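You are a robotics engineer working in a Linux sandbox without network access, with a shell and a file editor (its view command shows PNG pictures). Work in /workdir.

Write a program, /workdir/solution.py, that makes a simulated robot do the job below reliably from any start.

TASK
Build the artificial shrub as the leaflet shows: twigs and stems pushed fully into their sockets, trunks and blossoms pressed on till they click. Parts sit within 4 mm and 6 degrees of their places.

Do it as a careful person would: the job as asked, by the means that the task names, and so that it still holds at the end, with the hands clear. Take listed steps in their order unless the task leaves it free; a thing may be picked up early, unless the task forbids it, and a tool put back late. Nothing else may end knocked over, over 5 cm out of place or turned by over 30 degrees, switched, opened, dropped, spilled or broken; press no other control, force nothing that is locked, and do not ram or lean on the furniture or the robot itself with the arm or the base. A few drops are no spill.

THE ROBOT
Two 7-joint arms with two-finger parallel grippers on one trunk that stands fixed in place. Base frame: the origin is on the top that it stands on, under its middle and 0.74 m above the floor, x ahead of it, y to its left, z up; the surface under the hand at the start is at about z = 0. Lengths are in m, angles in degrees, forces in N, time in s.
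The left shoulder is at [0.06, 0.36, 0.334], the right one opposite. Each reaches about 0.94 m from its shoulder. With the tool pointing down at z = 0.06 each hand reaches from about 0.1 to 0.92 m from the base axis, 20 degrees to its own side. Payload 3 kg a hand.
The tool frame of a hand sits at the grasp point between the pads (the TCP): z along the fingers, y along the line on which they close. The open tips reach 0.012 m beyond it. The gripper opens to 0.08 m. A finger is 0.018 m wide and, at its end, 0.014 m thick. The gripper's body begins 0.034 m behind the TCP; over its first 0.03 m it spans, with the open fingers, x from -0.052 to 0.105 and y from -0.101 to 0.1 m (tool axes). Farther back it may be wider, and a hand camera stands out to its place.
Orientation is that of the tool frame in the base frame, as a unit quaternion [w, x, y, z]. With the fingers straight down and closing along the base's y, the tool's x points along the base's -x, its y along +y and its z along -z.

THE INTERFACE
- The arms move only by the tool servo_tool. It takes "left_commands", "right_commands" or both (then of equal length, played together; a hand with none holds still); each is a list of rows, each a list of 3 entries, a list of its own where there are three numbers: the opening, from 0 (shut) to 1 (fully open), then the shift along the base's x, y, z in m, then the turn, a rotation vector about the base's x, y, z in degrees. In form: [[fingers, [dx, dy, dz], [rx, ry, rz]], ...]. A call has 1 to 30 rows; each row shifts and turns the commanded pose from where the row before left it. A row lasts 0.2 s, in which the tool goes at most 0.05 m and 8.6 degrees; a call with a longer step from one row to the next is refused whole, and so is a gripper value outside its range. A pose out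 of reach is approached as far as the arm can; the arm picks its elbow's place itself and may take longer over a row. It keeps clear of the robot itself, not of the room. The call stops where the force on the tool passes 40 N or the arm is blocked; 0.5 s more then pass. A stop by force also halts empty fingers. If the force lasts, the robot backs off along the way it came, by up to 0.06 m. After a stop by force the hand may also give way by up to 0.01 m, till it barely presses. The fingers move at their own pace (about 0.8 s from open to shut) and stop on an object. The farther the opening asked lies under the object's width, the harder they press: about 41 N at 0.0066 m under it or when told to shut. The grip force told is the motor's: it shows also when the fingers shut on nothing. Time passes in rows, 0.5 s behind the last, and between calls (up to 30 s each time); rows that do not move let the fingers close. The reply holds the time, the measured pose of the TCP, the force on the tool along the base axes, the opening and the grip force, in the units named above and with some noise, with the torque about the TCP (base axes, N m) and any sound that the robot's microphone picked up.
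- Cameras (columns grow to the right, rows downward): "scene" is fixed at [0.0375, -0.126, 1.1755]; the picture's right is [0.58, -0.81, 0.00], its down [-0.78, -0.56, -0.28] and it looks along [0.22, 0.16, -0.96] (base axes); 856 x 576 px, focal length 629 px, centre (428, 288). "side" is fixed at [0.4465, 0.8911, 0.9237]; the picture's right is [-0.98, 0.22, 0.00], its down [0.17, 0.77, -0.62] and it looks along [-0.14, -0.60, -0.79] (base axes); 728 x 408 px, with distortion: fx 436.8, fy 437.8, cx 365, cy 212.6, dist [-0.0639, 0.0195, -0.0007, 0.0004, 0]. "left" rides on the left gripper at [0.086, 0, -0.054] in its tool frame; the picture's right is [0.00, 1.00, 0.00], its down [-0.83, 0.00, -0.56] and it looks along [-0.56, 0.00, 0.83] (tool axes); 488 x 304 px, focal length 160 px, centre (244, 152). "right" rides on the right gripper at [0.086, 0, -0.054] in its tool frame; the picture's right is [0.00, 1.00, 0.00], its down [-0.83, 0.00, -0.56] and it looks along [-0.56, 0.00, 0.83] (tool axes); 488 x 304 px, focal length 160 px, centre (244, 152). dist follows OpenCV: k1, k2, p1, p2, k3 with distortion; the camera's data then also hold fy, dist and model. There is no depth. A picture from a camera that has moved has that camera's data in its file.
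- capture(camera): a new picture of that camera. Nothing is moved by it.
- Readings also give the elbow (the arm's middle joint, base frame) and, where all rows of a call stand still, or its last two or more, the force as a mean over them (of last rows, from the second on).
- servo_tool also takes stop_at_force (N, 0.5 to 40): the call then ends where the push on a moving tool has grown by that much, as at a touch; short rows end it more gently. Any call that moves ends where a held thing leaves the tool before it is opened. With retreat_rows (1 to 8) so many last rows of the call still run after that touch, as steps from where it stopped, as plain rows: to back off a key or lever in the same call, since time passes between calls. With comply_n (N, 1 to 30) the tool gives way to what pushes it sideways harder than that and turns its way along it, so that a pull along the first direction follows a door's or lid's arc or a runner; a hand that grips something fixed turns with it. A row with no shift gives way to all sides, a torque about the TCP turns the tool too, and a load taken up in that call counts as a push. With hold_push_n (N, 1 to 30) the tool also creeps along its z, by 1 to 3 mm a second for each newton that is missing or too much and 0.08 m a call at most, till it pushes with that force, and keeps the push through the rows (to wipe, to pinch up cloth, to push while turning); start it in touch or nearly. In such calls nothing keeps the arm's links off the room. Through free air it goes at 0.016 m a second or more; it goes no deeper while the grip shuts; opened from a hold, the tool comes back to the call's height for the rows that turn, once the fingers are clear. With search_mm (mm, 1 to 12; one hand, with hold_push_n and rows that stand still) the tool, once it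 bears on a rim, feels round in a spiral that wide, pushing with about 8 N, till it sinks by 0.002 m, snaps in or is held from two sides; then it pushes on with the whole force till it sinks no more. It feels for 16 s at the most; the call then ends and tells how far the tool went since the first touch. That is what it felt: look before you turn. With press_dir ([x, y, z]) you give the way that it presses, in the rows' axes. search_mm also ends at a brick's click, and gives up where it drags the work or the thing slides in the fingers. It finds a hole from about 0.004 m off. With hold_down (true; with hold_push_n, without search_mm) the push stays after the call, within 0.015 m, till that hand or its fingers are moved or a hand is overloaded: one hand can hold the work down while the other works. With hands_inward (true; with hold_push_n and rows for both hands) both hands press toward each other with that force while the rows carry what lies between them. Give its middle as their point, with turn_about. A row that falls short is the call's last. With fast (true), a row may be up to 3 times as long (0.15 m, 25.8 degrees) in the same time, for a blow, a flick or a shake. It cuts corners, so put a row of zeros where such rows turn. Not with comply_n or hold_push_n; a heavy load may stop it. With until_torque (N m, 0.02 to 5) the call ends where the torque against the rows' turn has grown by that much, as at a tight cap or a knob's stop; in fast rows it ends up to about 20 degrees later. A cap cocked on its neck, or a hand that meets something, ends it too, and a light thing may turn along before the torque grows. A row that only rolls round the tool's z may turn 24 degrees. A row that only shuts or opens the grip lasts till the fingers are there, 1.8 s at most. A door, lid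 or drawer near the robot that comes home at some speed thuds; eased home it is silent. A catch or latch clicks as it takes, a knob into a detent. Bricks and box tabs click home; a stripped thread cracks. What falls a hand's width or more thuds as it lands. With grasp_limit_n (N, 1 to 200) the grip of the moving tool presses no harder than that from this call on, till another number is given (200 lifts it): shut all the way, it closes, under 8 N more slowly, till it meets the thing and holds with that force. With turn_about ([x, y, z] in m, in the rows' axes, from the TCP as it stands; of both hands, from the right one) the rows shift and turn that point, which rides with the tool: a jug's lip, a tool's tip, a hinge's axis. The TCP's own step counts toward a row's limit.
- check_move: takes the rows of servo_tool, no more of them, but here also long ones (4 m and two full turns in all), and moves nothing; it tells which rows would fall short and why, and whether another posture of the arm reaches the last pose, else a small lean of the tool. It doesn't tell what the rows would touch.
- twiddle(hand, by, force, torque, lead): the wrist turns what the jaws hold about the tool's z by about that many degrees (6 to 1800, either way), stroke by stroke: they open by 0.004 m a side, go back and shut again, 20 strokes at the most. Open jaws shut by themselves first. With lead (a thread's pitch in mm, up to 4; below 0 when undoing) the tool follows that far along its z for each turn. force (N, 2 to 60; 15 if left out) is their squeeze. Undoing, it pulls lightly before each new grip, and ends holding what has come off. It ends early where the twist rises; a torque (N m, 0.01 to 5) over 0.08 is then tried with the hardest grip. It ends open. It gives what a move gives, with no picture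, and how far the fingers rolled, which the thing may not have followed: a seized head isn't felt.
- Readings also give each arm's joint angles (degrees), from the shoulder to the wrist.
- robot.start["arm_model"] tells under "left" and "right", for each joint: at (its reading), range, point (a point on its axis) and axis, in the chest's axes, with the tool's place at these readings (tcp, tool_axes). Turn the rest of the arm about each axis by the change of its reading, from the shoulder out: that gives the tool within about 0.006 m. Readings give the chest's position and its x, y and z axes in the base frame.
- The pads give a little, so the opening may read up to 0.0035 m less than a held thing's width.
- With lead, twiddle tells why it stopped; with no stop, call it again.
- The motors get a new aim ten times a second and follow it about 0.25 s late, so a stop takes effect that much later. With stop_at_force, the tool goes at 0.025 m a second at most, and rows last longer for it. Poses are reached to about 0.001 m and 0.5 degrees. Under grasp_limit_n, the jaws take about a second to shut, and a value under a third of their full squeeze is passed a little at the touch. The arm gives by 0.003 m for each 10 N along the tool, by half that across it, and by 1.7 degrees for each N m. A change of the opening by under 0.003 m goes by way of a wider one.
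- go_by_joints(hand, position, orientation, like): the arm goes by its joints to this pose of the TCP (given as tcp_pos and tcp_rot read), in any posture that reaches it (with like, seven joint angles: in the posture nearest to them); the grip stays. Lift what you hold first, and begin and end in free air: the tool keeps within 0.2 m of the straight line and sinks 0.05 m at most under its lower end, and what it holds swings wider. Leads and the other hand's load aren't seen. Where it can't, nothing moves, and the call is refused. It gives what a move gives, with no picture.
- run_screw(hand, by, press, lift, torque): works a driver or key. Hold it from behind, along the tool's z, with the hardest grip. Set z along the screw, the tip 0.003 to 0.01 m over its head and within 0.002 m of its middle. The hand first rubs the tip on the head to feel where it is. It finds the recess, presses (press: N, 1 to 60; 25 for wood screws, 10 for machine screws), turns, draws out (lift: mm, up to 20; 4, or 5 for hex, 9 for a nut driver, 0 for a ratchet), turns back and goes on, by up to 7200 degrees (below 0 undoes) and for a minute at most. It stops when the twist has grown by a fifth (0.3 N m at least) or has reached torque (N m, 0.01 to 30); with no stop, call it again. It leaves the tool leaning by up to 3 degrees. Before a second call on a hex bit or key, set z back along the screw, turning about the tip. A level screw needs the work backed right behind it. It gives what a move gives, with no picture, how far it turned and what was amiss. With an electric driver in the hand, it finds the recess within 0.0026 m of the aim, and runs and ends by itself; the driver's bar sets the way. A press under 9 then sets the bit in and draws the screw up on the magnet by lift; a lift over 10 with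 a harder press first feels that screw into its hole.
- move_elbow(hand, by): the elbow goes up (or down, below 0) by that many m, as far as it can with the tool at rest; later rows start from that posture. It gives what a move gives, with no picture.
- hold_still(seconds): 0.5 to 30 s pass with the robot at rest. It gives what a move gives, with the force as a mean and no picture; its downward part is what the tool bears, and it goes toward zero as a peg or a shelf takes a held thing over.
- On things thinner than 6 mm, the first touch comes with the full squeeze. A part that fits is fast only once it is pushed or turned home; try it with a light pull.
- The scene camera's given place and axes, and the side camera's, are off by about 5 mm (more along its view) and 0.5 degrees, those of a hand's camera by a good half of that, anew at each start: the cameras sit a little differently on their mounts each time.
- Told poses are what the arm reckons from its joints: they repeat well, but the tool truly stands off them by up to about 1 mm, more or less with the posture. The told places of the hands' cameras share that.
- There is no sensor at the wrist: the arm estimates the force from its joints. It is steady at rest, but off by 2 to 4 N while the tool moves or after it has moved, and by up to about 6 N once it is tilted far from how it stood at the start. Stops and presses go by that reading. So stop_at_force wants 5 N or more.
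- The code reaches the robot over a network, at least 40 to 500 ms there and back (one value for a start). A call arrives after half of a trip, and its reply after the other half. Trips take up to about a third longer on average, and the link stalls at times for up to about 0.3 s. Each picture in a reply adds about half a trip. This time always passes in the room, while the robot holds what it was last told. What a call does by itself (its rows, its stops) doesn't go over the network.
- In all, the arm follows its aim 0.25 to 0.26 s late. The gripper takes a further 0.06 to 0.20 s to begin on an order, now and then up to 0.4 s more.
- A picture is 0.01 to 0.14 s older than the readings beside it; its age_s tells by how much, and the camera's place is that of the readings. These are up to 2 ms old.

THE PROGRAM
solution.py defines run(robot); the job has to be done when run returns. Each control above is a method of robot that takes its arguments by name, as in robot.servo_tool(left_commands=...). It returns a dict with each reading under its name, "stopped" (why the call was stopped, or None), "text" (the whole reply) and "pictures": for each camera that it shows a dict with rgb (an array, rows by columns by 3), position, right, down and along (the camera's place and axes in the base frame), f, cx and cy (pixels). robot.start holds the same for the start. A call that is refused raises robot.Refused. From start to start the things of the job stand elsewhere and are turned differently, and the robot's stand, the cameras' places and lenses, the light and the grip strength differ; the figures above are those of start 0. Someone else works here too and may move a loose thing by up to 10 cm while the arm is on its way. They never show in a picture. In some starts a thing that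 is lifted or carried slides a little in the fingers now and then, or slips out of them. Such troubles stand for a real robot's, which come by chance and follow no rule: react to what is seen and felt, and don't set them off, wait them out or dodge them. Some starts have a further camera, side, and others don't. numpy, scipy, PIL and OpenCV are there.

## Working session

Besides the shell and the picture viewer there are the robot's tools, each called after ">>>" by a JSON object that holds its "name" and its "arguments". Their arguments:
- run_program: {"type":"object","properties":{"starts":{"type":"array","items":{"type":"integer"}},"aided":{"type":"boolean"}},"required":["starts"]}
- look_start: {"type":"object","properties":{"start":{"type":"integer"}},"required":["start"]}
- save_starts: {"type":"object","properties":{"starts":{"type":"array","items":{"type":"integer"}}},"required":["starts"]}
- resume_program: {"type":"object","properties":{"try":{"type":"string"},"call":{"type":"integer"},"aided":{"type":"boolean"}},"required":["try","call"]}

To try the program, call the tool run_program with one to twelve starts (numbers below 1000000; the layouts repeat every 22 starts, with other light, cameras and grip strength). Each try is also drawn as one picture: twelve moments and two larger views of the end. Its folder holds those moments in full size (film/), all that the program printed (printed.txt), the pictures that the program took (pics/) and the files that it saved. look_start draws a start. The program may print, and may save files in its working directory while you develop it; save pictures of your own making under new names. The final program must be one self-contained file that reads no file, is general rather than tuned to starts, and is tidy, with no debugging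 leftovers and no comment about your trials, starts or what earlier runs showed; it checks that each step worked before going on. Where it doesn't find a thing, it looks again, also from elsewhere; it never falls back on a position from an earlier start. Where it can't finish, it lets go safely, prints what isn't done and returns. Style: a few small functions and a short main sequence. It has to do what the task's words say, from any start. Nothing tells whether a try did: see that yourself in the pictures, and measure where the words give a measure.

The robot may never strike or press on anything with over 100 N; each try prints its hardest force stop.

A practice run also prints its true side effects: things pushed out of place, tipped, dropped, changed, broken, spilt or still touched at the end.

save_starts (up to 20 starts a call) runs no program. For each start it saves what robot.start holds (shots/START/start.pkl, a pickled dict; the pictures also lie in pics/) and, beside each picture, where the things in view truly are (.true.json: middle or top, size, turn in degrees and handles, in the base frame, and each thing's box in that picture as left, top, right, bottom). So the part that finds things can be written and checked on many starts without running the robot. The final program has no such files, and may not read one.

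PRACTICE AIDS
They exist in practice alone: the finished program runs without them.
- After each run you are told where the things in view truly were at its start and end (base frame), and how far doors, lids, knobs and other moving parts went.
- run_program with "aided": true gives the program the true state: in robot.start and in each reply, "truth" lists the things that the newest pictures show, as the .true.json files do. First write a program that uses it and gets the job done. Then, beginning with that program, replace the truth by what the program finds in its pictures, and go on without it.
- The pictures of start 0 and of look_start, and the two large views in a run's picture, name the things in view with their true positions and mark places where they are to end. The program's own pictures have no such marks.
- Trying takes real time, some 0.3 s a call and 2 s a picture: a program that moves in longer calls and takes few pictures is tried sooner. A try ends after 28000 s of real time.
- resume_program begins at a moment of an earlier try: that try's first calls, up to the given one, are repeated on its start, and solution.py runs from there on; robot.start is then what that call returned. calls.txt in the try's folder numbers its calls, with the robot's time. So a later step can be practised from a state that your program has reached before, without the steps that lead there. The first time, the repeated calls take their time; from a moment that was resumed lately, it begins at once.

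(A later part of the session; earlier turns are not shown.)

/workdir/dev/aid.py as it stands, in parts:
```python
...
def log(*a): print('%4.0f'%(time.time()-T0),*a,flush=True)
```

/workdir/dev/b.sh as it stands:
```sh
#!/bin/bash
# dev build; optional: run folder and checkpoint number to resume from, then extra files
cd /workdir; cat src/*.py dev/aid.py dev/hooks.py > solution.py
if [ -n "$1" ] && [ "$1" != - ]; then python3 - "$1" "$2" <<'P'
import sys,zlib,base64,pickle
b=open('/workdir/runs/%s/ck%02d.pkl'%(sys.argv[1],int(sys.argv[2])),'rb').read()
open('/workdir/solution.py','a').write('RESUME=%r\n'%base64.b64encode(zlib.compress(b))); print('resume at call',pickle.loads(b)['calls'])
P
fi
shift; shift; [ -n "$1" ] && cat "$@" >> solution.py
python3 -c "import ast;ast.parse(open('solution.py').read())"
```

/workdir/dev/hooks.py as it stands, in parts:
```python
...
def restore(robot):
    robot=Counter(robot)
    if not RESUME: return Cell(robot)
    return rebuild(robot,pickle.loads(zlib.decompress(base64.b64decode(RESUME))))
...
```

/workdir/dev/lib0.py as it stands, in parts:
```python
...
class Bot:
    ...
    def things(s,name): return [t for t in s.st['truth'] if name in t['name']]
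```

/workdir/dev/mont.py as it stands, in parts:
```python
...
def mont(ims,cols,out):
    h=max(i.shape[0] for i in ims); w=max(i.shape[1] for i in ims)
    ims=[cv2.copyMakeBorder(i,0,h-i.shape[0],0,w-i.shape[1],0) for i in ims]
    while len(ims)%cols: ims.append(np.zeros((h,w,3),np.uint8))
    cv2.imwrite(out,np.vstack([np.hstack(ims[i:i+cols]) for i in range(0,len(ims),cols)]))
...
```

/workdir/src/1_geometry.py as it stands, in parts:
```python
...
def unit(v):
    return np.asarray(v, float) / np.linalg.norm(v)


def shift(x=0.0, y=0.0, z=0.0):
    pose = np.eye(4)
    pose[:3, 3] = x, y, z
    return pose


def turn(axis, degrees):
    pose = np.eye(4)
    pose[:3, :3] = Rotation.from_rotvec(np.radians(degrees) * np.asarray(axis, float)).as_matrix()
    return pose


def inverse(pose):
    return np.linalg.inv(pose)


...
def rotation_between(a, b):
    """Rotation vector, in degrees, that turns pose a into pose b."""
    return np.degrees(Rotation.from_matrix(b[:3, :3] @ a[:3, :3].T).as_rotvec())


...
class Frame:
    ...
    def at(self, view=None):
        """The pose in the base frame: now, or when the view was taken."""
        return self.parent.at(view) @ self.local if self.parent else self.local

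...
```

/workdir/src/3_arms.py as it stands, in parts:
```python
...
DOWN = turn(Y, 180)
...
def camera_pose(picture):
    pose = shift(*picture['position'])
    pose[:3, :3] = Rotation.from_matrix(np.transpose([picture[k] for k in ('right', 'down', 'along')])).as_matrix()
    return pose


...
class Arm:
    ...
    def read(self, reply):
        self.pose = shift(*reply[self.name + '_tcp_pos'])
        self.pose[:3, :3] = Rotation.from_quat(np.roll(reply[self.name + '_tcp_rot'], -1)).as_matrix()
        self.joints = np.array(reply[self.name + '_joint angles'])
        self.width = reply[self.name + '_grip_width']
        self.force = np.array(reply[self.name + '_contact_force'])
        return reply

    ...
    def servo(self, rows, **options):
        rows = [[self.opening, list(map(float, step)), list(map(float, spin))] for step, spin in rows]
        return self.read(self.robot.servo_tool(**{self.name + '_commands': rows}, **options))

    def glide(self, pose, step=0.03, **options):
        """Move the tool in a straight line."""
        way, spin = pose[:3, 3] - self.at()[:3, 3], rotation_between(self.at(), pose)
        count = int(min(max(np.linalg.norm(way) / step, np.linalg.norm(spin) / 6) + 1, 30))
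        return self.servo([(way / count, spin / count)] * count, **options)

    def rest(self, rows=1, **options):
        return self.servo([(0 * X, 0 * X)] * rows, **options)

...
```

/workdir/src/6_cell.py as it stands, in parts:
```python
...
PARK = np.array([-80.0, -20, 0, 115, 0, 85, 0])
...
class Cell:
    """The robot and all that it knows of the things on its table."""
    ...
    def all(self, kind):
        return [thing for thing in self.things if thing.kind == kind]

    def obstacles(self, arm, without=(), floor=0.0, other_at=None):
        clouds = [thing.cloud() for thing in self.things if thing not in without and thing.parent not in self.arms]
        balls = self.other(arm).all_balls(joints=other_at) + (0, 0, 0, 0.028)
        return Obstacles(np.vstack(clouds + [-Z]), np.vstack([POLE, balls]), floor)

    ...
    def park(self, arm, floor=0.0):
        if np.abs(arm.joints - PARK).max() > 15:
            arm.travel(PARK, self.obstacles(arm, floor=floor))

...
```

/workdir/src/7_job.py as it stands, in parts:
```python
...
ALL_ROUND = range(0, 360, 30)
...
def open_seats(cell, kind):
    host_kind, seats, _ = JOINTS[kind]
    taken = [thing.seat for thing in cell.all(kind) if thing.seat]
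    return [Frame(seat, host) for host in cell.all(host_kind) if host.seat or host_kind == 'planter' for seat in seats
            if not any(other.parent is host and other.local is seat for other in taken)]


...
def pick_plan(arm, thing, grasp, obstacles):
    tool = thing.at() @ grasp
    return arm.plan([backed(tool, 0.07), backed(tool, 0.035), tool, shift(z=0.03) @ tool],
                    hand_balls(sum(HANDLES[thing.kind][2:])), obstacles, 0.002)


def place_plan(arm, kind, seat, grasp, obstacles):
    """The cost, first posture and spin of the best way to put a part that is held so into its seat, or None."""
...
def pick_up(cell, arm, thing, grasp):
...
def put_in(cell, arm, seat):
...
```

View /workdir/runs/026_start9/film.png

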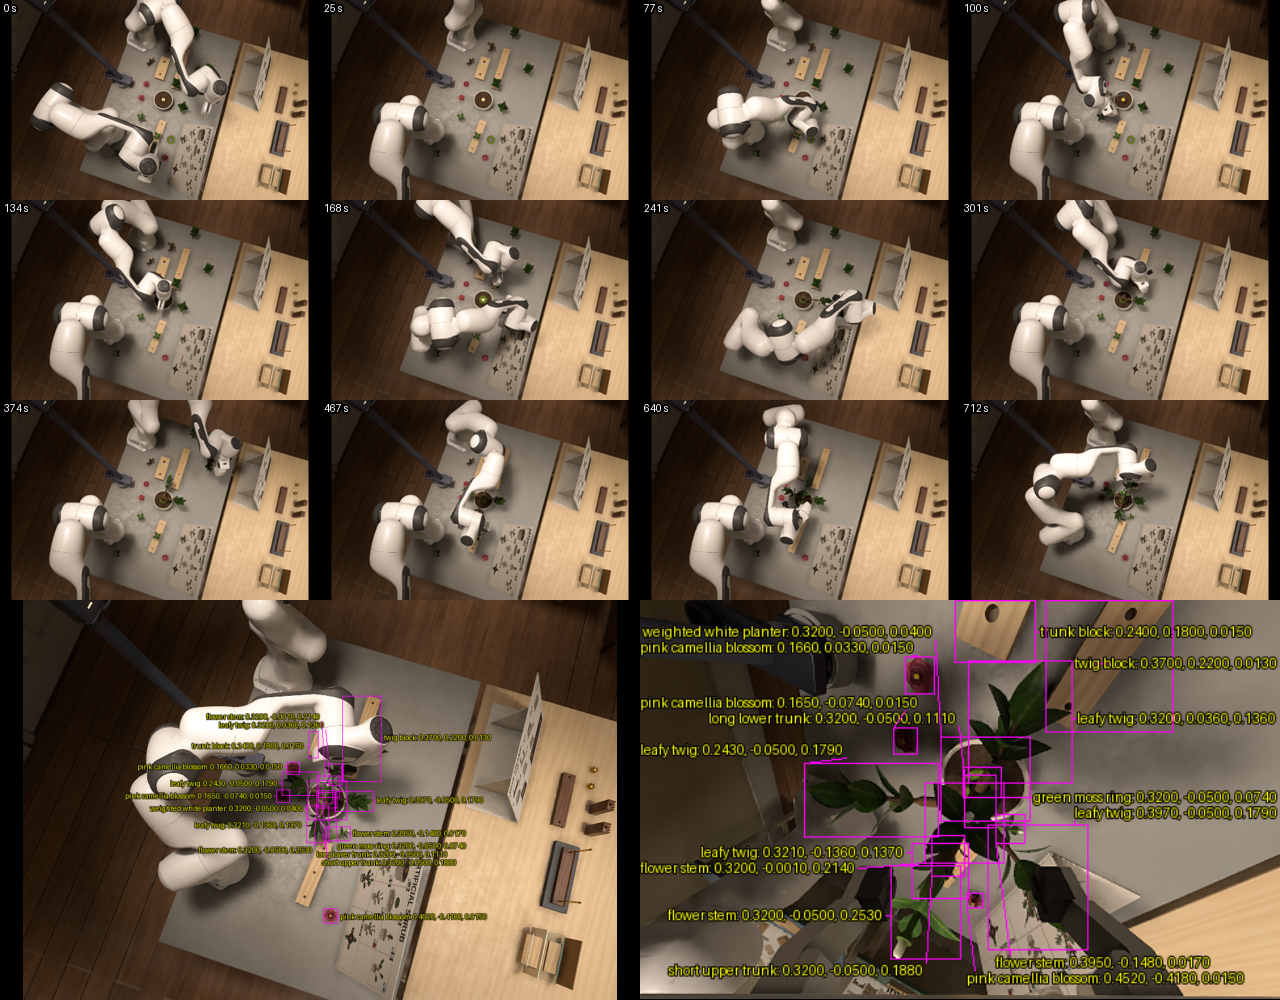

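```bash
cd /workdir; awk '/CHECKPOINT 9/,/CHECKPOINT 10/' runs/026_start9/printed.txt | grep -v settle | cut -c1-130; ls runs/026_start9/*stem.jpg | tr '\n' ' '; grep -n "" runs/026_start9/calls.txt | sed -n 424,436p | cut -c1-220
```

```text
 487 CHECKPOINT 9 call 408
 488 chose stem [ 0.356 -0.298  0.011] tilts (0,)
 495        before grasp stem err [0.1 0.4 0.2] tilt 0/0 | 
 497   width 0.01
 500   in hand [-0.8 -0.   1.4 -0.   0.4  0.7]
 500        lifted stem err [ 0.7 -0.1  0.4] tilt 0/0 | 
 504   measured 0.65 [-0.9  0.7 56.2] tilt 0.3
 504        measured stem err [ 0.3 -1.2  0.4] tilt 48/48 | upper err [ 0.2 -0.7  0.6] tilt 0/0
 509   look: no free way for the right arm
 511   look: no free way for the right arm
 512   look: no free way for the right arm
 514   look: no free way for the right arm
 514   watcher None
 519   measured 0.66 [ 0.4 -0.8 34.1] tilt 0.6
 519        measured stem err [-0.1 -1.5  1.3] tilt 48/48 | upper err [ 0.4 -0.3  0.6] tilt 0/0
 521   measured 0.65 [-0.2 -0.2 25.3] tilt 0.3
 521        measured stem err [ 0.5 -0.9  2. ] tilt 48/47 | upper err [0.7 0.3 0.6] tilt 0/0
 524     at 22.5 F 3.8 [-0.6 -2.8  2.6] 
 526     at 22.4 F 6.2 [-0.7 -4.7  4.1] 
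 527   measured 0.57 [ 2.   2.5 23.1] tilt 2.3
 527        measured stem err [-0.  -0.7  1.7] tilt 46/45 | upper err [0.5 0.5 0.6] tilt 0/0
 531   measured 0.35 [ 2.   2.8 23.3] tilt 2.2
 531        measured stem err [  1.2 -64.5 -23.5] tilt 47/0 | upper err [0.4 0.  0.5] tilt 0/0
 531 CHECKPOINT 10 call 436
runs/026_start9/v102_stem.jpg runs/026_start9/v103_stem.jpg runs/026_start9/v104_stem.jpg runs/026_start9/v106_stem.jpg runs/026_start9/v108_stem.jpg runs/026_start9/v110_stem.jpg runs/026_start9/v112_stem.jpg runs/026_start9/v114_stem.jpg runs/026_start9/v116_stem.jpg runs/026_start9/v117_stem.jpg runs/026_start9/v118_stem.jpg runs/026_start9/v119_stem.jpg runs/026_start9/v120_stem.jpg runs/026_start9/v121_stem.jpg runs/026_start9/v122_stem.jpg runs/026_start9/v123_stem.jpg runs/026_start9/v124_stem.jpg runs/026_start9/v125_stem.jpg runs/026_start9/v126_stem.jpg runs/026_start9/v128_stem.jpg runs/026_start9/v130_stem.jpg runs/026_start9/v132_stem.jpg runs/026_start9/v134_stem.jpg runs/026_start9/v136_stem.jpg runs/026_start9/v138_stem.jpg 424:424 623.6 s capture
425:425 624.7 s servo_tool
426:426 633.7 s capture
427:427 634.9 s servo_tool
428:428 635.1 s capture
429:429 636.4 s servo_tool
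430:430 637.4 s servo_tool
431:431 638.9 s servo_tool
432:432 640.4 s servo_tool
433:433 640.5 s capture
434:434 642.4 s servo_tool
435:435 643.9 s servo_tool
436:436 644.1 s capture
```

```bash
cd /workdir; python3 - <<'E'
exec(open('dev/mont.py').read())
ims=[cv2.imread('runs/026_start9/v%d_stem.jpg'%n) for n in (121,123,132,114)]
print([i.shape for i in ims]); mont(ims,2,'tmp/m.png')
E
```

```text
[(400, 800, 3), (400, 400, 3), (400, 800, 3), (400, 800, 3)]
```

View /workdir/tmp/m.png

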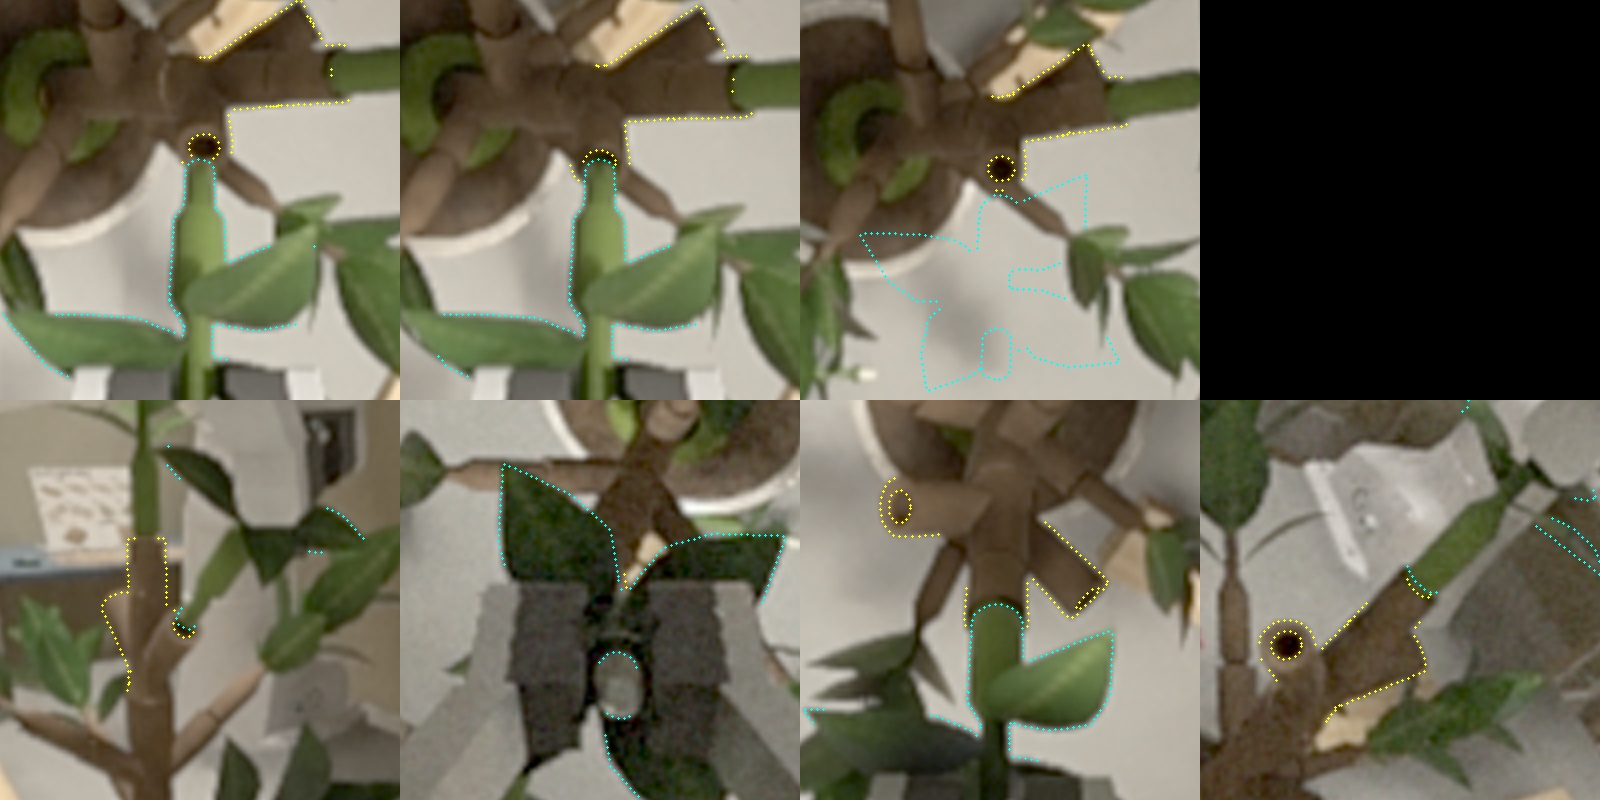

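```bash
cd /workdir
cat > dev/e21.py <<'E'
def run(robot):
    cell=Cell(robot); arm=cell.arms[1]; rng=np.random.default_rng(1)
    for pose in (shift(.4,-.2,.3)@DOWN, shift(.35,-.1,.3)@turn(X,50)@DOWN):
        arm.glide(pose); arm.glide(pose); arm.rest(2)
        for size in (.02,.008,.002,.001,.0005):
            E=[]
            for k in range(6):
                goal=shift(*unit(rng.normal(size=3))*size)@arm.pose; t=[]
                err=lambda p:np.r_[(p[:3,3]-goal[:3,3])*1000,np.linalg.norm(rotation_between(p,goal))]
                arm.glide(goal,.01); t.append(err(arm.pose))
                pic=robot.capture(camera='right'); t.append(err(camera_pose(pic['pictures']['right'])@inverse(arm.camera.local)))
                arm.read(robot.hold_still(seconds=1)); t.append(err(arm.pose))
                arm.rest(1); t.append(err(arm.pose))
                arm.glide(goal); t.append(err(arm.pose))
                arm.glide(goal); t.append(err(arm.pose))
                E.append(t)
            E=np.array(E); print(size,'rms',np.sqrt((E[...,:3]**2).sum(2).mean(0)).round(2),'rot',E[...,3].mean(0).round(2)); print('   ',E[0,:,:3].round(1).tolist())
    print(list(pic))
E
bash dev/b.sh - - dev/e21.py
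```

```text
(no output)
```

>>> {"name": "run_program", "arguments": {"starts": [9], "aided": true}}

```text
start 9: the program ran to its end; ended at 336 s after 366 calls; force stops 0; side effects: none; picture: runs/027_start9/film.png
truly, at the start (base frame, m): green moss ring middle [0.453, -0.29, 0.008], turned 10.0 degrees; leafy twig middle [0.385, 0.488, 0.076], turned -146.0 degrees; leafy twig middle [0.551, 0.251, 0.076], turned 120.0 degrees; leafy twig middle [0.46, -0.06, 0.076], turned -94.0 degrees; leafy twig middle [0.37, 0.082, 0.086], turned -45.0 degrees; flower stem middle [0.212, -0.21, 0.045], turned -11.0 degrees; flower stem middle [0.356, -0.298, 0.055], turned -49.0 degrees; flower stem middle [0.135, -0.486, 0.045], turned 144.0 degrees; long lower trunk middle [0.257, 0.343, 0.053], turned -108.0 degrees; short upper trunk middle [0.144, 0.195, 0.04], turned 59.0 degrees; pink camellia blossom middle [0.166, 0.033, 0.015], turned 161.0 degrees; pink camellia blossom middle [0.165, -0.074, 0.015], turned -27.0 degrees; pink camellia blossom middle [0.452, -0.418, 0.015], turned 45.0 degrees; weighted white planter middle [0.32, -0.05, 0.04], turned -90.0 degrees; leaflet middle [0.607, -0.362, 0.133], turned -88.0 degrees; stem block middle [0.356, -0.298, 0.013], turned -94.0 degrees
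truly, at the end (base frame, m): green moss ring middle [0.453, -0.29, 0.008], turned 10.0 degrees; leafy twig middle [0.385, 0.488, 0.076], turned -146.0 degrees; leafy twig middle [0.551, 0.251, 0.076], turned 120.0 degrees; leafy twig middle [0.46, -0.06, 0.076], turned -94.0 degrees; leafy twig middle [0.37, 0.082, 0.086], turned -45.0 degrees; flower stem middle [0.212, -0.21, 0.045], turned -11.0 degrees; flower stem middle [0.356, -0.298, 0.055], turned -49.0 degrees; flower stem middle [0.135, -0.486, 0.045], turned 144.0 degrees; long lower trunk middle [0.257, 0.343, 0.053], turned -108.0 degrees; short upper trunk middle [0.144, 0.195, 0.04], turned 59.0 degrees; pink camellia blossom middle [0.166, 0.033, 0.015], turned 161.0 degrees; pink camellia blossom middle [0.165, -0.074, 0.015], turned -27.0 degrees; pink camellia blossom middle [0.452, -0.418, 0.015], turned 45.0 degrees; weighted white planter middle [0.32, -0.05, 0.04], turned -90.0 degrees; stem block middle [0.356, -0.298, 0.013], turned -94.0 degrees; leaflet middle [0.607, -0.362, 0.133], turned -88.0 degrees
0.02 rms [0.78 0.68 0.77 0.77 0.56 0.72] rot [0.04 0.03 0.   0.   0.   0.  ]
    [[-0.3, 0.8, 0.3], [-0.5, 0.7, 0.5], [-0.3, 0.7, 0.4], [-0.3, 0.7, 0.4], [0.1, -0.3, 0.4], [0.0, -0.2, -0.8]]
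0.008 rms [0.77 0.65 0.65 0.63 0.55 0.79] rot [0.02 0.03 0.   0.   0.   0.  ]
    [[-0.5, 0.1, 0.1], [-0.6, 0.1, -0.2], [-0.4, 0.1, 0.0], [-0.4, 0.1, 0.0], [-0.4, -0.0, 0.0], [0.6, 0.3, -0.2]]
0.002 rms [0.79 0.71 0.69 0.72 0.73 0.58] rot [0.   0.02 0.   0.   0.   0.  ]
    [[1.2, -0.4, -0.4], [1.1, -0.4, -0.4], [1.1, -0.3, -0.3], [1.2, -0.3, -0.3], [-1.0, 0.1, 0.5], [0.4, 0.8, 0.1]]
0.001 rms [0.8  0.76 0.73 0.73 0.62 0.92] rot [0.   0.01 0.   0.   0.   0.  ]
    [[-0.2, -0.2, 0.5], [-0.5, -0.1, 0.5], [-0.3, -0.2, 0.4], [-0.3, -0.2, 0.4], [-0.3, -0.2, 0.4], [0.3, 0.1, -0.3]]
0.0005 rms [0.63 0.64 0.62 0.62 0.83 0.7 ] rot [0.   0.02 0.   0.   0.   0.  ]
    [[0.4, -0.4, -0.2], [0.3, -0.3, -0.3], [0.4, -0.3, -0.1], [0.4, -0.3, -0.1], [0.4, -0.3, -0.1], [-0.8, 0.2, 0.1]]
0.02 rms [0.76 1.12 0.76 0.75 0.74 0.83] rot [0.09 0.11 0.1  0.08 0.12 0.07]
    [[0.3, 0.2, -0.5], [0.2, -0.7, -0.4], [0.0, 0.3, -0.5], [0.0, 0.3, -0.5], [0.1, 0.3, 0.3], [0.4, -0.7, 0.6]]
0.008 rms [0.77 1.16 0.77 0.77 0.7  0.61] rot [0.   0.08 0.   0.   0.02 0.  ]
    [[-0.8, 0.3, 0.0], [-1.0, -0.8, 0.4], [-0.9, 0.3, 0.1], [-0.9, 0.3, 0.1], [0.4, -0.4, 0.1], [0.3, -0.4, 0.1]]
0.002 rms [0.78 1.33 0.79 0.81 0.76 0.77] rot [0.04 0.1  0.02 0.02 0.03 0.07]
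    [[0.1, -0.1, 0.8], [0.2, -1.2, 1.2], [0.1, -0.1, 0.8], [0.1, -0.1, 0.9], [0.0, -0.1, -0.1], [0.0, -0.1, -0.1]]
0.001 rms [0.82 1.3  0.8  0.8  0.85 0.88] rot [0.02 0.11 0.03 0.03 0.04 0.09]
    [[0.5, 0.2, -0.1], [0.7, -1.1, 0.4], [0.6, -0.3, -0.1], [0.6, -0.3, -0.1], [0.3, 0.7, -0.2], [-0.4, -0.7, 0.2]]
0.0005 rms [0.63 1.1  0.62 0.62 0.59 0.67] rot [0.   0.15 0.   0.   0.   0.  ]
    [[-0.8, 0.3, -0.2], [-0.7, -0.2, -0.1], [-0.8, 0.3, -0.3], [-0.8, 0.3, -0.3], [0.5, -0.2, -0.4], [0.3, -0.0, 0.5]]
['stopped', 'text', 'taken', 'truth', 'pictures']
```

```bash
cd /workdir; cat > dev/e22.py <<'E'
def run(robot):
    cell=Cell(robot); arm=cell.arms[1]; O=0*X
    arm.glide(shift(.4,-.2,.3)@DOWN); arm.rest(2)
    def seq(tag,rows,n=8,**o):
        p0=arm.pose[:3,3].copy(); out=[]; tot=sum(r[0] for r in rows)
        for k in range(n): arm.servo(rows,**o); out.append(((arm.pose[:3,3]-p0-tot*(k+1))*1000).round(1).tolist())
        print(tag,str(out).replace(' ',''))
    seq('0.2',[(X*.0002,O)],12)
    seq('0.45',[(X*.00045,O)])
    seq('1',[(X*.001,O)])
    seq('5',[(-X*.005,O)])
    seq('10x0.2',[(X*.0002,O)]*10)
    seq('10x0.45',[(X*.00045,O)]*10)
    seq('5x1',[(-X*.001,O)]*5)
    seq('5x1+rest',[(-X*.001,O)]*5+[(O,O)]*2)
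    seq('5x1 stop',[(X*.001,O)]*5,stop_at_force=10)
    seq('5x1 comply',[(-X*.001,O)]*5,comply_n=5)
    seq('back and forth',[(X*.003,O),(-X*.003,O)])
    seq('turn',[(O,Z*.3)])
    seq('hold push',[(O,O)],n=3,hold_push_n=2)
E
bash dev/b.sh - - dev/e22.py
```

```text
(no output)
```

>>> {"name": "run_program", "arguments": {"starts": [9], "aided": true}}

```text
start 9: the program ran to its end; ended at 153 s after 105 calls; force stops 0; side effects: none; picture: runs/028_start9/film.png
truly, at the start (base frame, m): green moss ring middle [0.453, -0.29, 0.008], turned 10.0 degrees; leafy twig middle [0.385, 0.488, 0.076], turned -146.0 degrees; leafy twig middle [0.551, 0.251, 0.076], turned 120.0 degrees; leafy twig middle [0.46, -0.06, 0.076], turned -94.0 degrees; leafy twig middle [0.37, 0.082, 0.086], turned -45.0 degrees; flower stem middle [0.212, -0.21, 0.045], turned -11.0 degrees; flower stem middle [0.356, -0.298, 0.055], turned -49.0 degrees; flower stem middle [0.135, -0.486, 0.045], turned 144.0 degrees; long lower trunk middle [0.257, 0.343, 0.053], turned -108.0 degrees; short upper trunk middle [0.144, 0.195, 0.04], turned 59.0 degrees; pink camellia blossom middle [0.166, 0.033, 0.015], turned 161.0 degrees; pink camellia blossom middle [0.165, -0.074, 0.015], turned -27.0 degrees; pink camellia blossom middle [0.452, -0.418, 0.015], turned 45.0 degrees; weighted white planter middle [0.32, -0.05, 0.04], turned -90.0 degrees; leaflet middle [0.607, -0.362, 0.133], turned -88.0 degrees; stem block middle [0.356, -0.298, 0.013], turned -94.0 degrees
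truly, at the end (base frame, m): green moss ring middle [0.453, -0.29, 0.008], turned 10.0 degrees; leafy twig middle [0.385, 0.488, 0.076], turned -146.0 degrees; leafy twig middle [0.551, 0.251, 0.076], turned 120.0 degrees; leafy twig middle [0.46, -0.06, 0.076], turned -94.0 degrees; leafy twig middle [0.37, 0.082, 0.086], turned -45.0 degrees; flower stem middle [0.212, -0.21, 0.045], turned -11.0 degrees; flower stem middle [0.356, -0.298, 0.055], turned -49.0 degrees; flower stem middle [0.135, -0.486, 0.045], turned 144.0 degrees; long lower trunk middle [0.257, 0.343, 0.053], turned -108.0 degrees; short upper trunk middle [0.144, 0.195, 0.04], turned 59.0 degrees; pink camellia blossom middle [0.166, 0.033, 0.015], turned 161.0 degrees; pink camellia blossom middle [0.452, -0.418, 0.015], turned 45.0 degrees; stem block middle [0.356, -0.298, 0.013], turned -94.0 degrees; weighted white planter middle [0.32, -0.05, 0.04], turned -90.0 degrees; leaflet middle [0.607, -0.362, 0.133], turned -88.0 degrees; twig block middle [0.37, 0.22, 0.013], turned -90.0 degrees
0.2 [[-0.1,0.0,0.0],[-0.3,0.0,0.0],[0.3,0.4,-0.2],[0.0,0.4,-0.2],[-0.2,0.4,-0.2],[-0.4,0.4,-0.2],[-0.6,0.4,-0.2],[0.2,0.5,0.2],[0.0,0.5,0.2],[-0.2,0.5,0.2],[-0.4,0.5,0.2],[-0.2,-0.6,-0.2]]
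0.45 [[0.6,0.4,0.3],[0.1,0.4,0.3],[0.4,0.7,0.2],[-0.0,0.7,0.2],[0.7,1.1,0.0],[0.2,1.1,0.1],[0.4,0.8,0.4],[0.9,1.0,0.4]]
1 [[0.2,-0.6,0.3],[-0.4,0.0,0.0],[-0.1,-0.6,0.3],[0.1,-0.5,0.3],[-0.1,-0.1,0.2],[0.2,-0.6,-0.1],[0.2,-0.6,-0.2],[-0.1,-0.1,0.1]]
5 [[0.5,-0.4,-0.4],[-0.3,-0.6,-0.1],[0.2,0.0,-0.5],[0.6,-0.7,0.1],[0.0,-1.0,0.0],[0.2,-0.5,-0.4],[0.4,-0.5,-0.3],[0.0,-0.4,0.1]]
10x0.2 [[0.0,0.6,-0.3],[0.2,0.2,-0.3],[-0.1,0.1,-0.1],[0.0,-0.2,-0.3],[0.1,0.3,-0.4],[0.1,0.0,-0.5],[0.2,0.5,-0.6],[-0.1,-0.2,0.2]]
10x0.45 [[0.7,0.8,-0.3],[0.9,0.1,-0.6],[1.6,0.5,-0.8],[1.4,0.6,0.0],[2.6,-0.1,0.2],[3.1,0.5,-0.5],[2.9,0.6,-0.6],[3.3,0.6,0.0]]
5x1 [[0.9,-0.8,-0.2],[0.9,-0.4,-0.5],[1.0,0.2,-0.6],[0.5,-0.6,-0.6],[1.1,-0.2,-0.2],[0.5,0.0,-0.3],[0.9,-0.5,0.0],[0.9,-0.7,-0.6]]
5x1+rest [[-0.2,0.4,0.1],[0.6,0.3,0.9],[-0.0,0.2,0.5],[0.3,0.3,-0.1],[0.2,0.0,0.0],[-0.4,0.3,0.0],[0.5,0.2,-0.2],[-0.2,0.6,0.4]]
5x1 stop [[0.1,0.1,-0.4],[0.1,-0.3,-0.2],[-0.4,0.1,-0.5],[0.3,0.0,-0.4],[-0.4,-0.5,0.3],[-0.8,0.1,0.1],[0.0,0.1,-0.1],[-0.2,-0.3,0.1]]
5x1 comply [[0.3,0.0,-0.2],[0.8,0.3,-0.4],[0.9,-0.1,-0.6],[-0.0,0.5,-0.5],[0.3,-0.2,-0.5],[0.4,0.2,-0.4],[0.4,-0.2,0.2],[0.4,-0.1,-0.2]]
back and forth [[0.1,0.0,0.0],[0.2,0.1,0.0],[-0.3,0.5,0.0],[-0.1,0.5,-0.1],[0.4,0.2,0.0],[0.0,0.0,-0.1],[0.0,0.1,0.0],[0.1,0.2,0.0]]
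turn [[0.1,0.1,0.1],[0.1,0.0,0.1],[0.1,0.1,0.0],[0.1,0.1,-0.1],[0.1,0.1,-0.1],[0.1,0.0,-0.1],[0.1,0.0,-0.1],[0.1,0.0,-0.2]]
hold push [[0.0,0.0,0.0],[-0.1,-0.2,-1.0],[-0.2,-0.1,-1.9]]
```

```bash
cd /workdir
cat > dev/e23.py <<'E'
def run(robot):
    cell=restore(robot)
    for a in cell.arms: print(a.name,a.joints)
    bad=[t for t in cell.all('stem') if t.at()[1,3]<-.055][0]; cell.things.remove(bad)
    for t in cell.all('blossom'):
        if t.at()[0,3]<.3 and t.at()[1,3]<0: t.kind='ring'; t.parent=None
    for a in cell.arms: cell.park(a)
    for want in (1,0):
        thing=sorted([t for t in cell.all('blossom') if not t.parent],key=lambda t:-t.at()[0,3])[0]
        seats=open_seats(cell,'blossom'); seat=sorted(seats,key=lambda s:-s.at()[2,2])[0]
        best=[]
        for arm,tilt,heading in itertools.product(cell.arms,(0,15,-15,30,-30),ALL_ROUND):
            grasp=shift(z=.017)@turn(Z,heading)@DOWN@turn(Y,tilt); ob=cell.obstacles(arm,[thing],other_at=PARK)
            p=pick_plan(arm,thing,grasp,ob)
            if p: best.append((abs(tilt)+p[0],arm,grasp,ob))
        for _,arm,grasp,ob in sorted(best,key=lambda b:b[0]):
            if place_plan(arm,'blossom',seat,grasp,ob): break
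        log(arm.name,_,seat.at()[:3,2])
        pick_up(cell,arm,thing,grasp); put_in(cell,arm,seat)
        for a in cell.arms: cell.park(a)
E
bash dev/b.sh 026_start9 11 dev/e23.py
```

```text
resume at call 481
```

>>> {"name": "resume_program", "arguments": {"try": "026_start9", "call": 481, "aided": true}}

```text
start 9: the program crashed; ended at 840 s after 87 calls; force stops 0; side effects: none; picture: runs/029_start9/film.png
truly, at the start (base frame, m): green moss ring middle [0.453, -0.29, 0.008], turned 10.0 degrees; leafy twig middle [0.385, 0.488, 0.076], turned -146.0 degrees; leafy twig middle [0.551, 0.251, 0.076], turned 120.0 degrees; leafy twig middle [0.46, -0.06, 0.076], turned -94.0 degrees; leafy twig middle [0.37, 0.082, 0.086], turned -45.0 degrees; flower stem middle [0.212, -0.21, 0.045], turned -11.0 degrees; flower stem middle [0.356, -0.298, 0.055], turned -49.0 degrees; flower stem middle [0.135, -0.486, 0.045], turned 144.0 degrees; long lower trunk middle [0.257, 0.343, 0.053], turned -108.0 degrees; short upper trunk middle [0.144, 0.195, 0.04], turned 59.0 degrees; pink camellia blossom middle [0.166, 0.033, 0.015], turned 161.0 degrees; pink camellia blossom middle [0.165, -0.074, 0.015], turned -27.0 degrees; pink camellia blossom middle [0.452, -0.418, 0.015], turned 45.0 degrees; weighted white planter middle [0.32, -0.05, 0.04], turned -90.0 degrees; leaflet middle [0.607, -0.362, 0.133], turned -88.0 degrees; stem block middle [0.356, -0.298, 0.013], turned -94.0 degrees
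truly, at the end (base frame, m): green moss ring middle [0.32, -0.05, 0.074], turned 33.0 degrees; leafy twig middle [0.321, -0.136, 0.137], turned -11.0 degrees; leafy twig middle [0.243, -0.05, 0.179], turned 69.0 degrees; leafy twig middle [0.397, -0.05, 0.179], turned -111.0 degrees; leafy twig middle [0.32, 0.036, 0.136], turned 115.0 degrees; flower stem middle [0.32, -0.05, 0.253], turned 0.0 degrees; flower stem middle [0.395, -0.148, 0.017], turned -67.0 degrees; flower stem middle [0.32, -0.001, 0.214], turned 164.0 degrees; long lower trunk middle [0.32, -0.05, 0.111], turned -90.0 degrees; short upper trunk middle [0.32, -0.05, 0.188], turned 90.0 degrees; pink camellia blossom middle [0.319, 0.038, 0.246], turned 178.0 degrees; pink camellia blossom middle [0.165, -0.074, 0.015], turned -27.0 degrees; pink camellia blossom middle [0.32, -0.05, 0.303], turned 69.0 degrees; weighted white planter middle [0.32, -0.05, 0.04], turned -90.0 degrees; trunk block middle [0.24, 0.18, 0.015], turned -90.0 degrees; twig block middle [0.37, 0.22, 0.013], turned -90.0 degrees
.5] tilt 1.4
 925        measured blossom err [-0.7 -0.2  1.5] tilt 1/2 | stem err [-0.3  0.9  0.7] tilt 1/1
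 931   measured 0.57 [ 0.4 -0.5  1.5] tilt 0.7
 931        measured blossom err [-0.1  0.3  1.5] tilt 1/0 | stem err [-0.2  0.5  0.7] tilt 1/0
 952 right 0.7938382876323364 [-0.0131  0.7659  0.6428]
 970     settle blossom [0.38 0.38 0.39 0.43 0.42]
 970        before grasp blossom err [ 0.2 -0.4 -0.4] tilt 1/0 | 
 975   width 0.0444
 978     settle blossom [0.4  0.43 0.43 0.42 0.4 ]
 978   in hand [ 0.9  0.1  2.   2.5 -0.9  1.8]
 978        lifted blossom err [-0.   0.   1.5] tilt 2/0 | 
 985   measured 0.62 [-0.7 -1.6 44.8] tilt 1.9
 985        measured blossom err [0.3 0.1 1.3] tilt 51/49 | stem err [-0.2  0.7  1.3] tilt 49/50
1001   watcher [-0.0135 -0.0692  0.2441]
1002   measured 0.59 [-0.2  0.9 21.8] tilt 0.3
1002        measured blossom err [0.8 0.3 1.1] tilt 49/47 | stem err [0.1 0.9 1.3] tilt 50/50
1007   measured 0.60 [ 0.7  0.3 13.2] tilt 0.8
1007        measured blossom err [0.7 0.3 1.9] tilt 49/47 | stem err [0.2 0.8 1.2] tilt 50/50
1010   measured 0.61 [ 0.1 -0.2 13.9] tilt 0.4
1010        measured blossom err [ 0.3 -0.1  2.1] tilt 50/47 | stem err [0.1 0.6 1.3] tilt 50/50
1014     at 9.7 F -2.2 [ 0.  -2.5 -0.4] 
1016     at 7.6 F -1.1 [ 0.8 -2.3  1. ] 
1020     at 5.4 F 0.0 [ 0.3 -0.5  0.6] 
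1023     at 3.9 F 1.7 [-0.1  1.5  0.8] 
1026       reply servo_tool heard: snap
1026     at 1.0 F 2.0 [0.1 0.2 2.9] heard: snap
1028   measured 0.60 [-0.4  0.8  1. ] tilt 0.3
1028        measured blossom err [0.5 0.6 1.2] tilt 50/48 | stem err [-0.   0.8  1.1] tilt 50/50
1034   measured 0.57 [-0.4 -0.3  0.9] tilt 0.7
1034        measured blossom err [ 0.9 -0.2  1.4] tilt 50/50 | stem err [0.2 0.3 1.1] tilt 50/50
Traceback (most recent call last):
  File "solution.py", line 1225, in run
    for a in cell.arms: cell.park(a)
                        ~~~~~~~~~^^^
  File "solution.py", line 852, in park
    arm.travel(PARK, self.obstacles(arm, floor=floor))
    ~~~~~~~~~~^^^^^^^^^^^^^^^^^^^^^^^^^^^^^^^^^^^^^^^^
  File "solution.py", line 411, in travel
    way = self.route(goal, obstacles, effort)
  File "solution.py", line 396, in route
    raise NoWay(f'no free way for the {self.name} arm')
<run_path>.NoWay: no free way for the left arm
```

```bash
cd /workdir; grep -v "settle\|err \[" runs/029_start9/printed.txt | cut -c1-110 | awk '/ at [0-9-]/{printf " %s:%s", $3,$5; next} {printf "\n%s", $0}' | head -18; python3 - <<'E'
import glob
exec(open('dev/mont.py').read())
fs=sorted(glob.glob('runs/029_start9/v*blossom.jpg')); print([f[-16:-12] for f in fs])
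ims=[cv2.imread(f) for f in fs]; ims=[i for i in ims if i.shape[1]==800]
mont([ims[i] for i in (1,-5,-3,-1)],2,'tmp/m.png')
E
```

```text
left [-17.1  33.5  21.1 131.   61.7  96.5  20.7]
right [-43.8 -38.2  84.  121.   41.4  87.7  90.3]
 850 right 0.2675229613860268 [ 0.0054 -0.0042  1.    ]
 869   width 0.044
 875   in hand [-0.8 -0.3  0.9 -0.4  0.8  4.4]
 884   measured 0.50 [ 1.   2.  44.5] tilt 0.8
 897   watcher [-0.1144  0.1978  0.1119]
 898   measured 0.55 [ 0.1  0.4 22. ] tilt 0.1
 901   measured 0.58 [ 0.3 -0.3 13.2] tilt 0.1 9.9:-0.7 7.8:-1.6 5.5:-0.5 4.2:-2.2 2.3:0.8
 923       reply servo_tool heard: snap 1.2:-0.4
 925   measured 0.56 [0.8 0.2 1.5] tilt 1.4
 931   measured 0.57 [ 0.4 -0.5  1.5] tilt 0.7
 952 right 0.7938382876323364 [-0.0131  0.7659  0.6428]
 975   width 0.0444
 978   in hand [ 0.9  0.1  2.   2.5 -0.9  1.8]
 985   measured 0.62 [-0.7 -1.6 44.8] tilt 1.9
1001   watcher [-0.0135 -0.0692  0.2441]
['v139', 'v140', 'v141', 'v143', 'v145', 'v147', 'v149', 'v150', 'v151', 'v152', 'v154', 'v156', 'v158', 'v160', 'v162']
```

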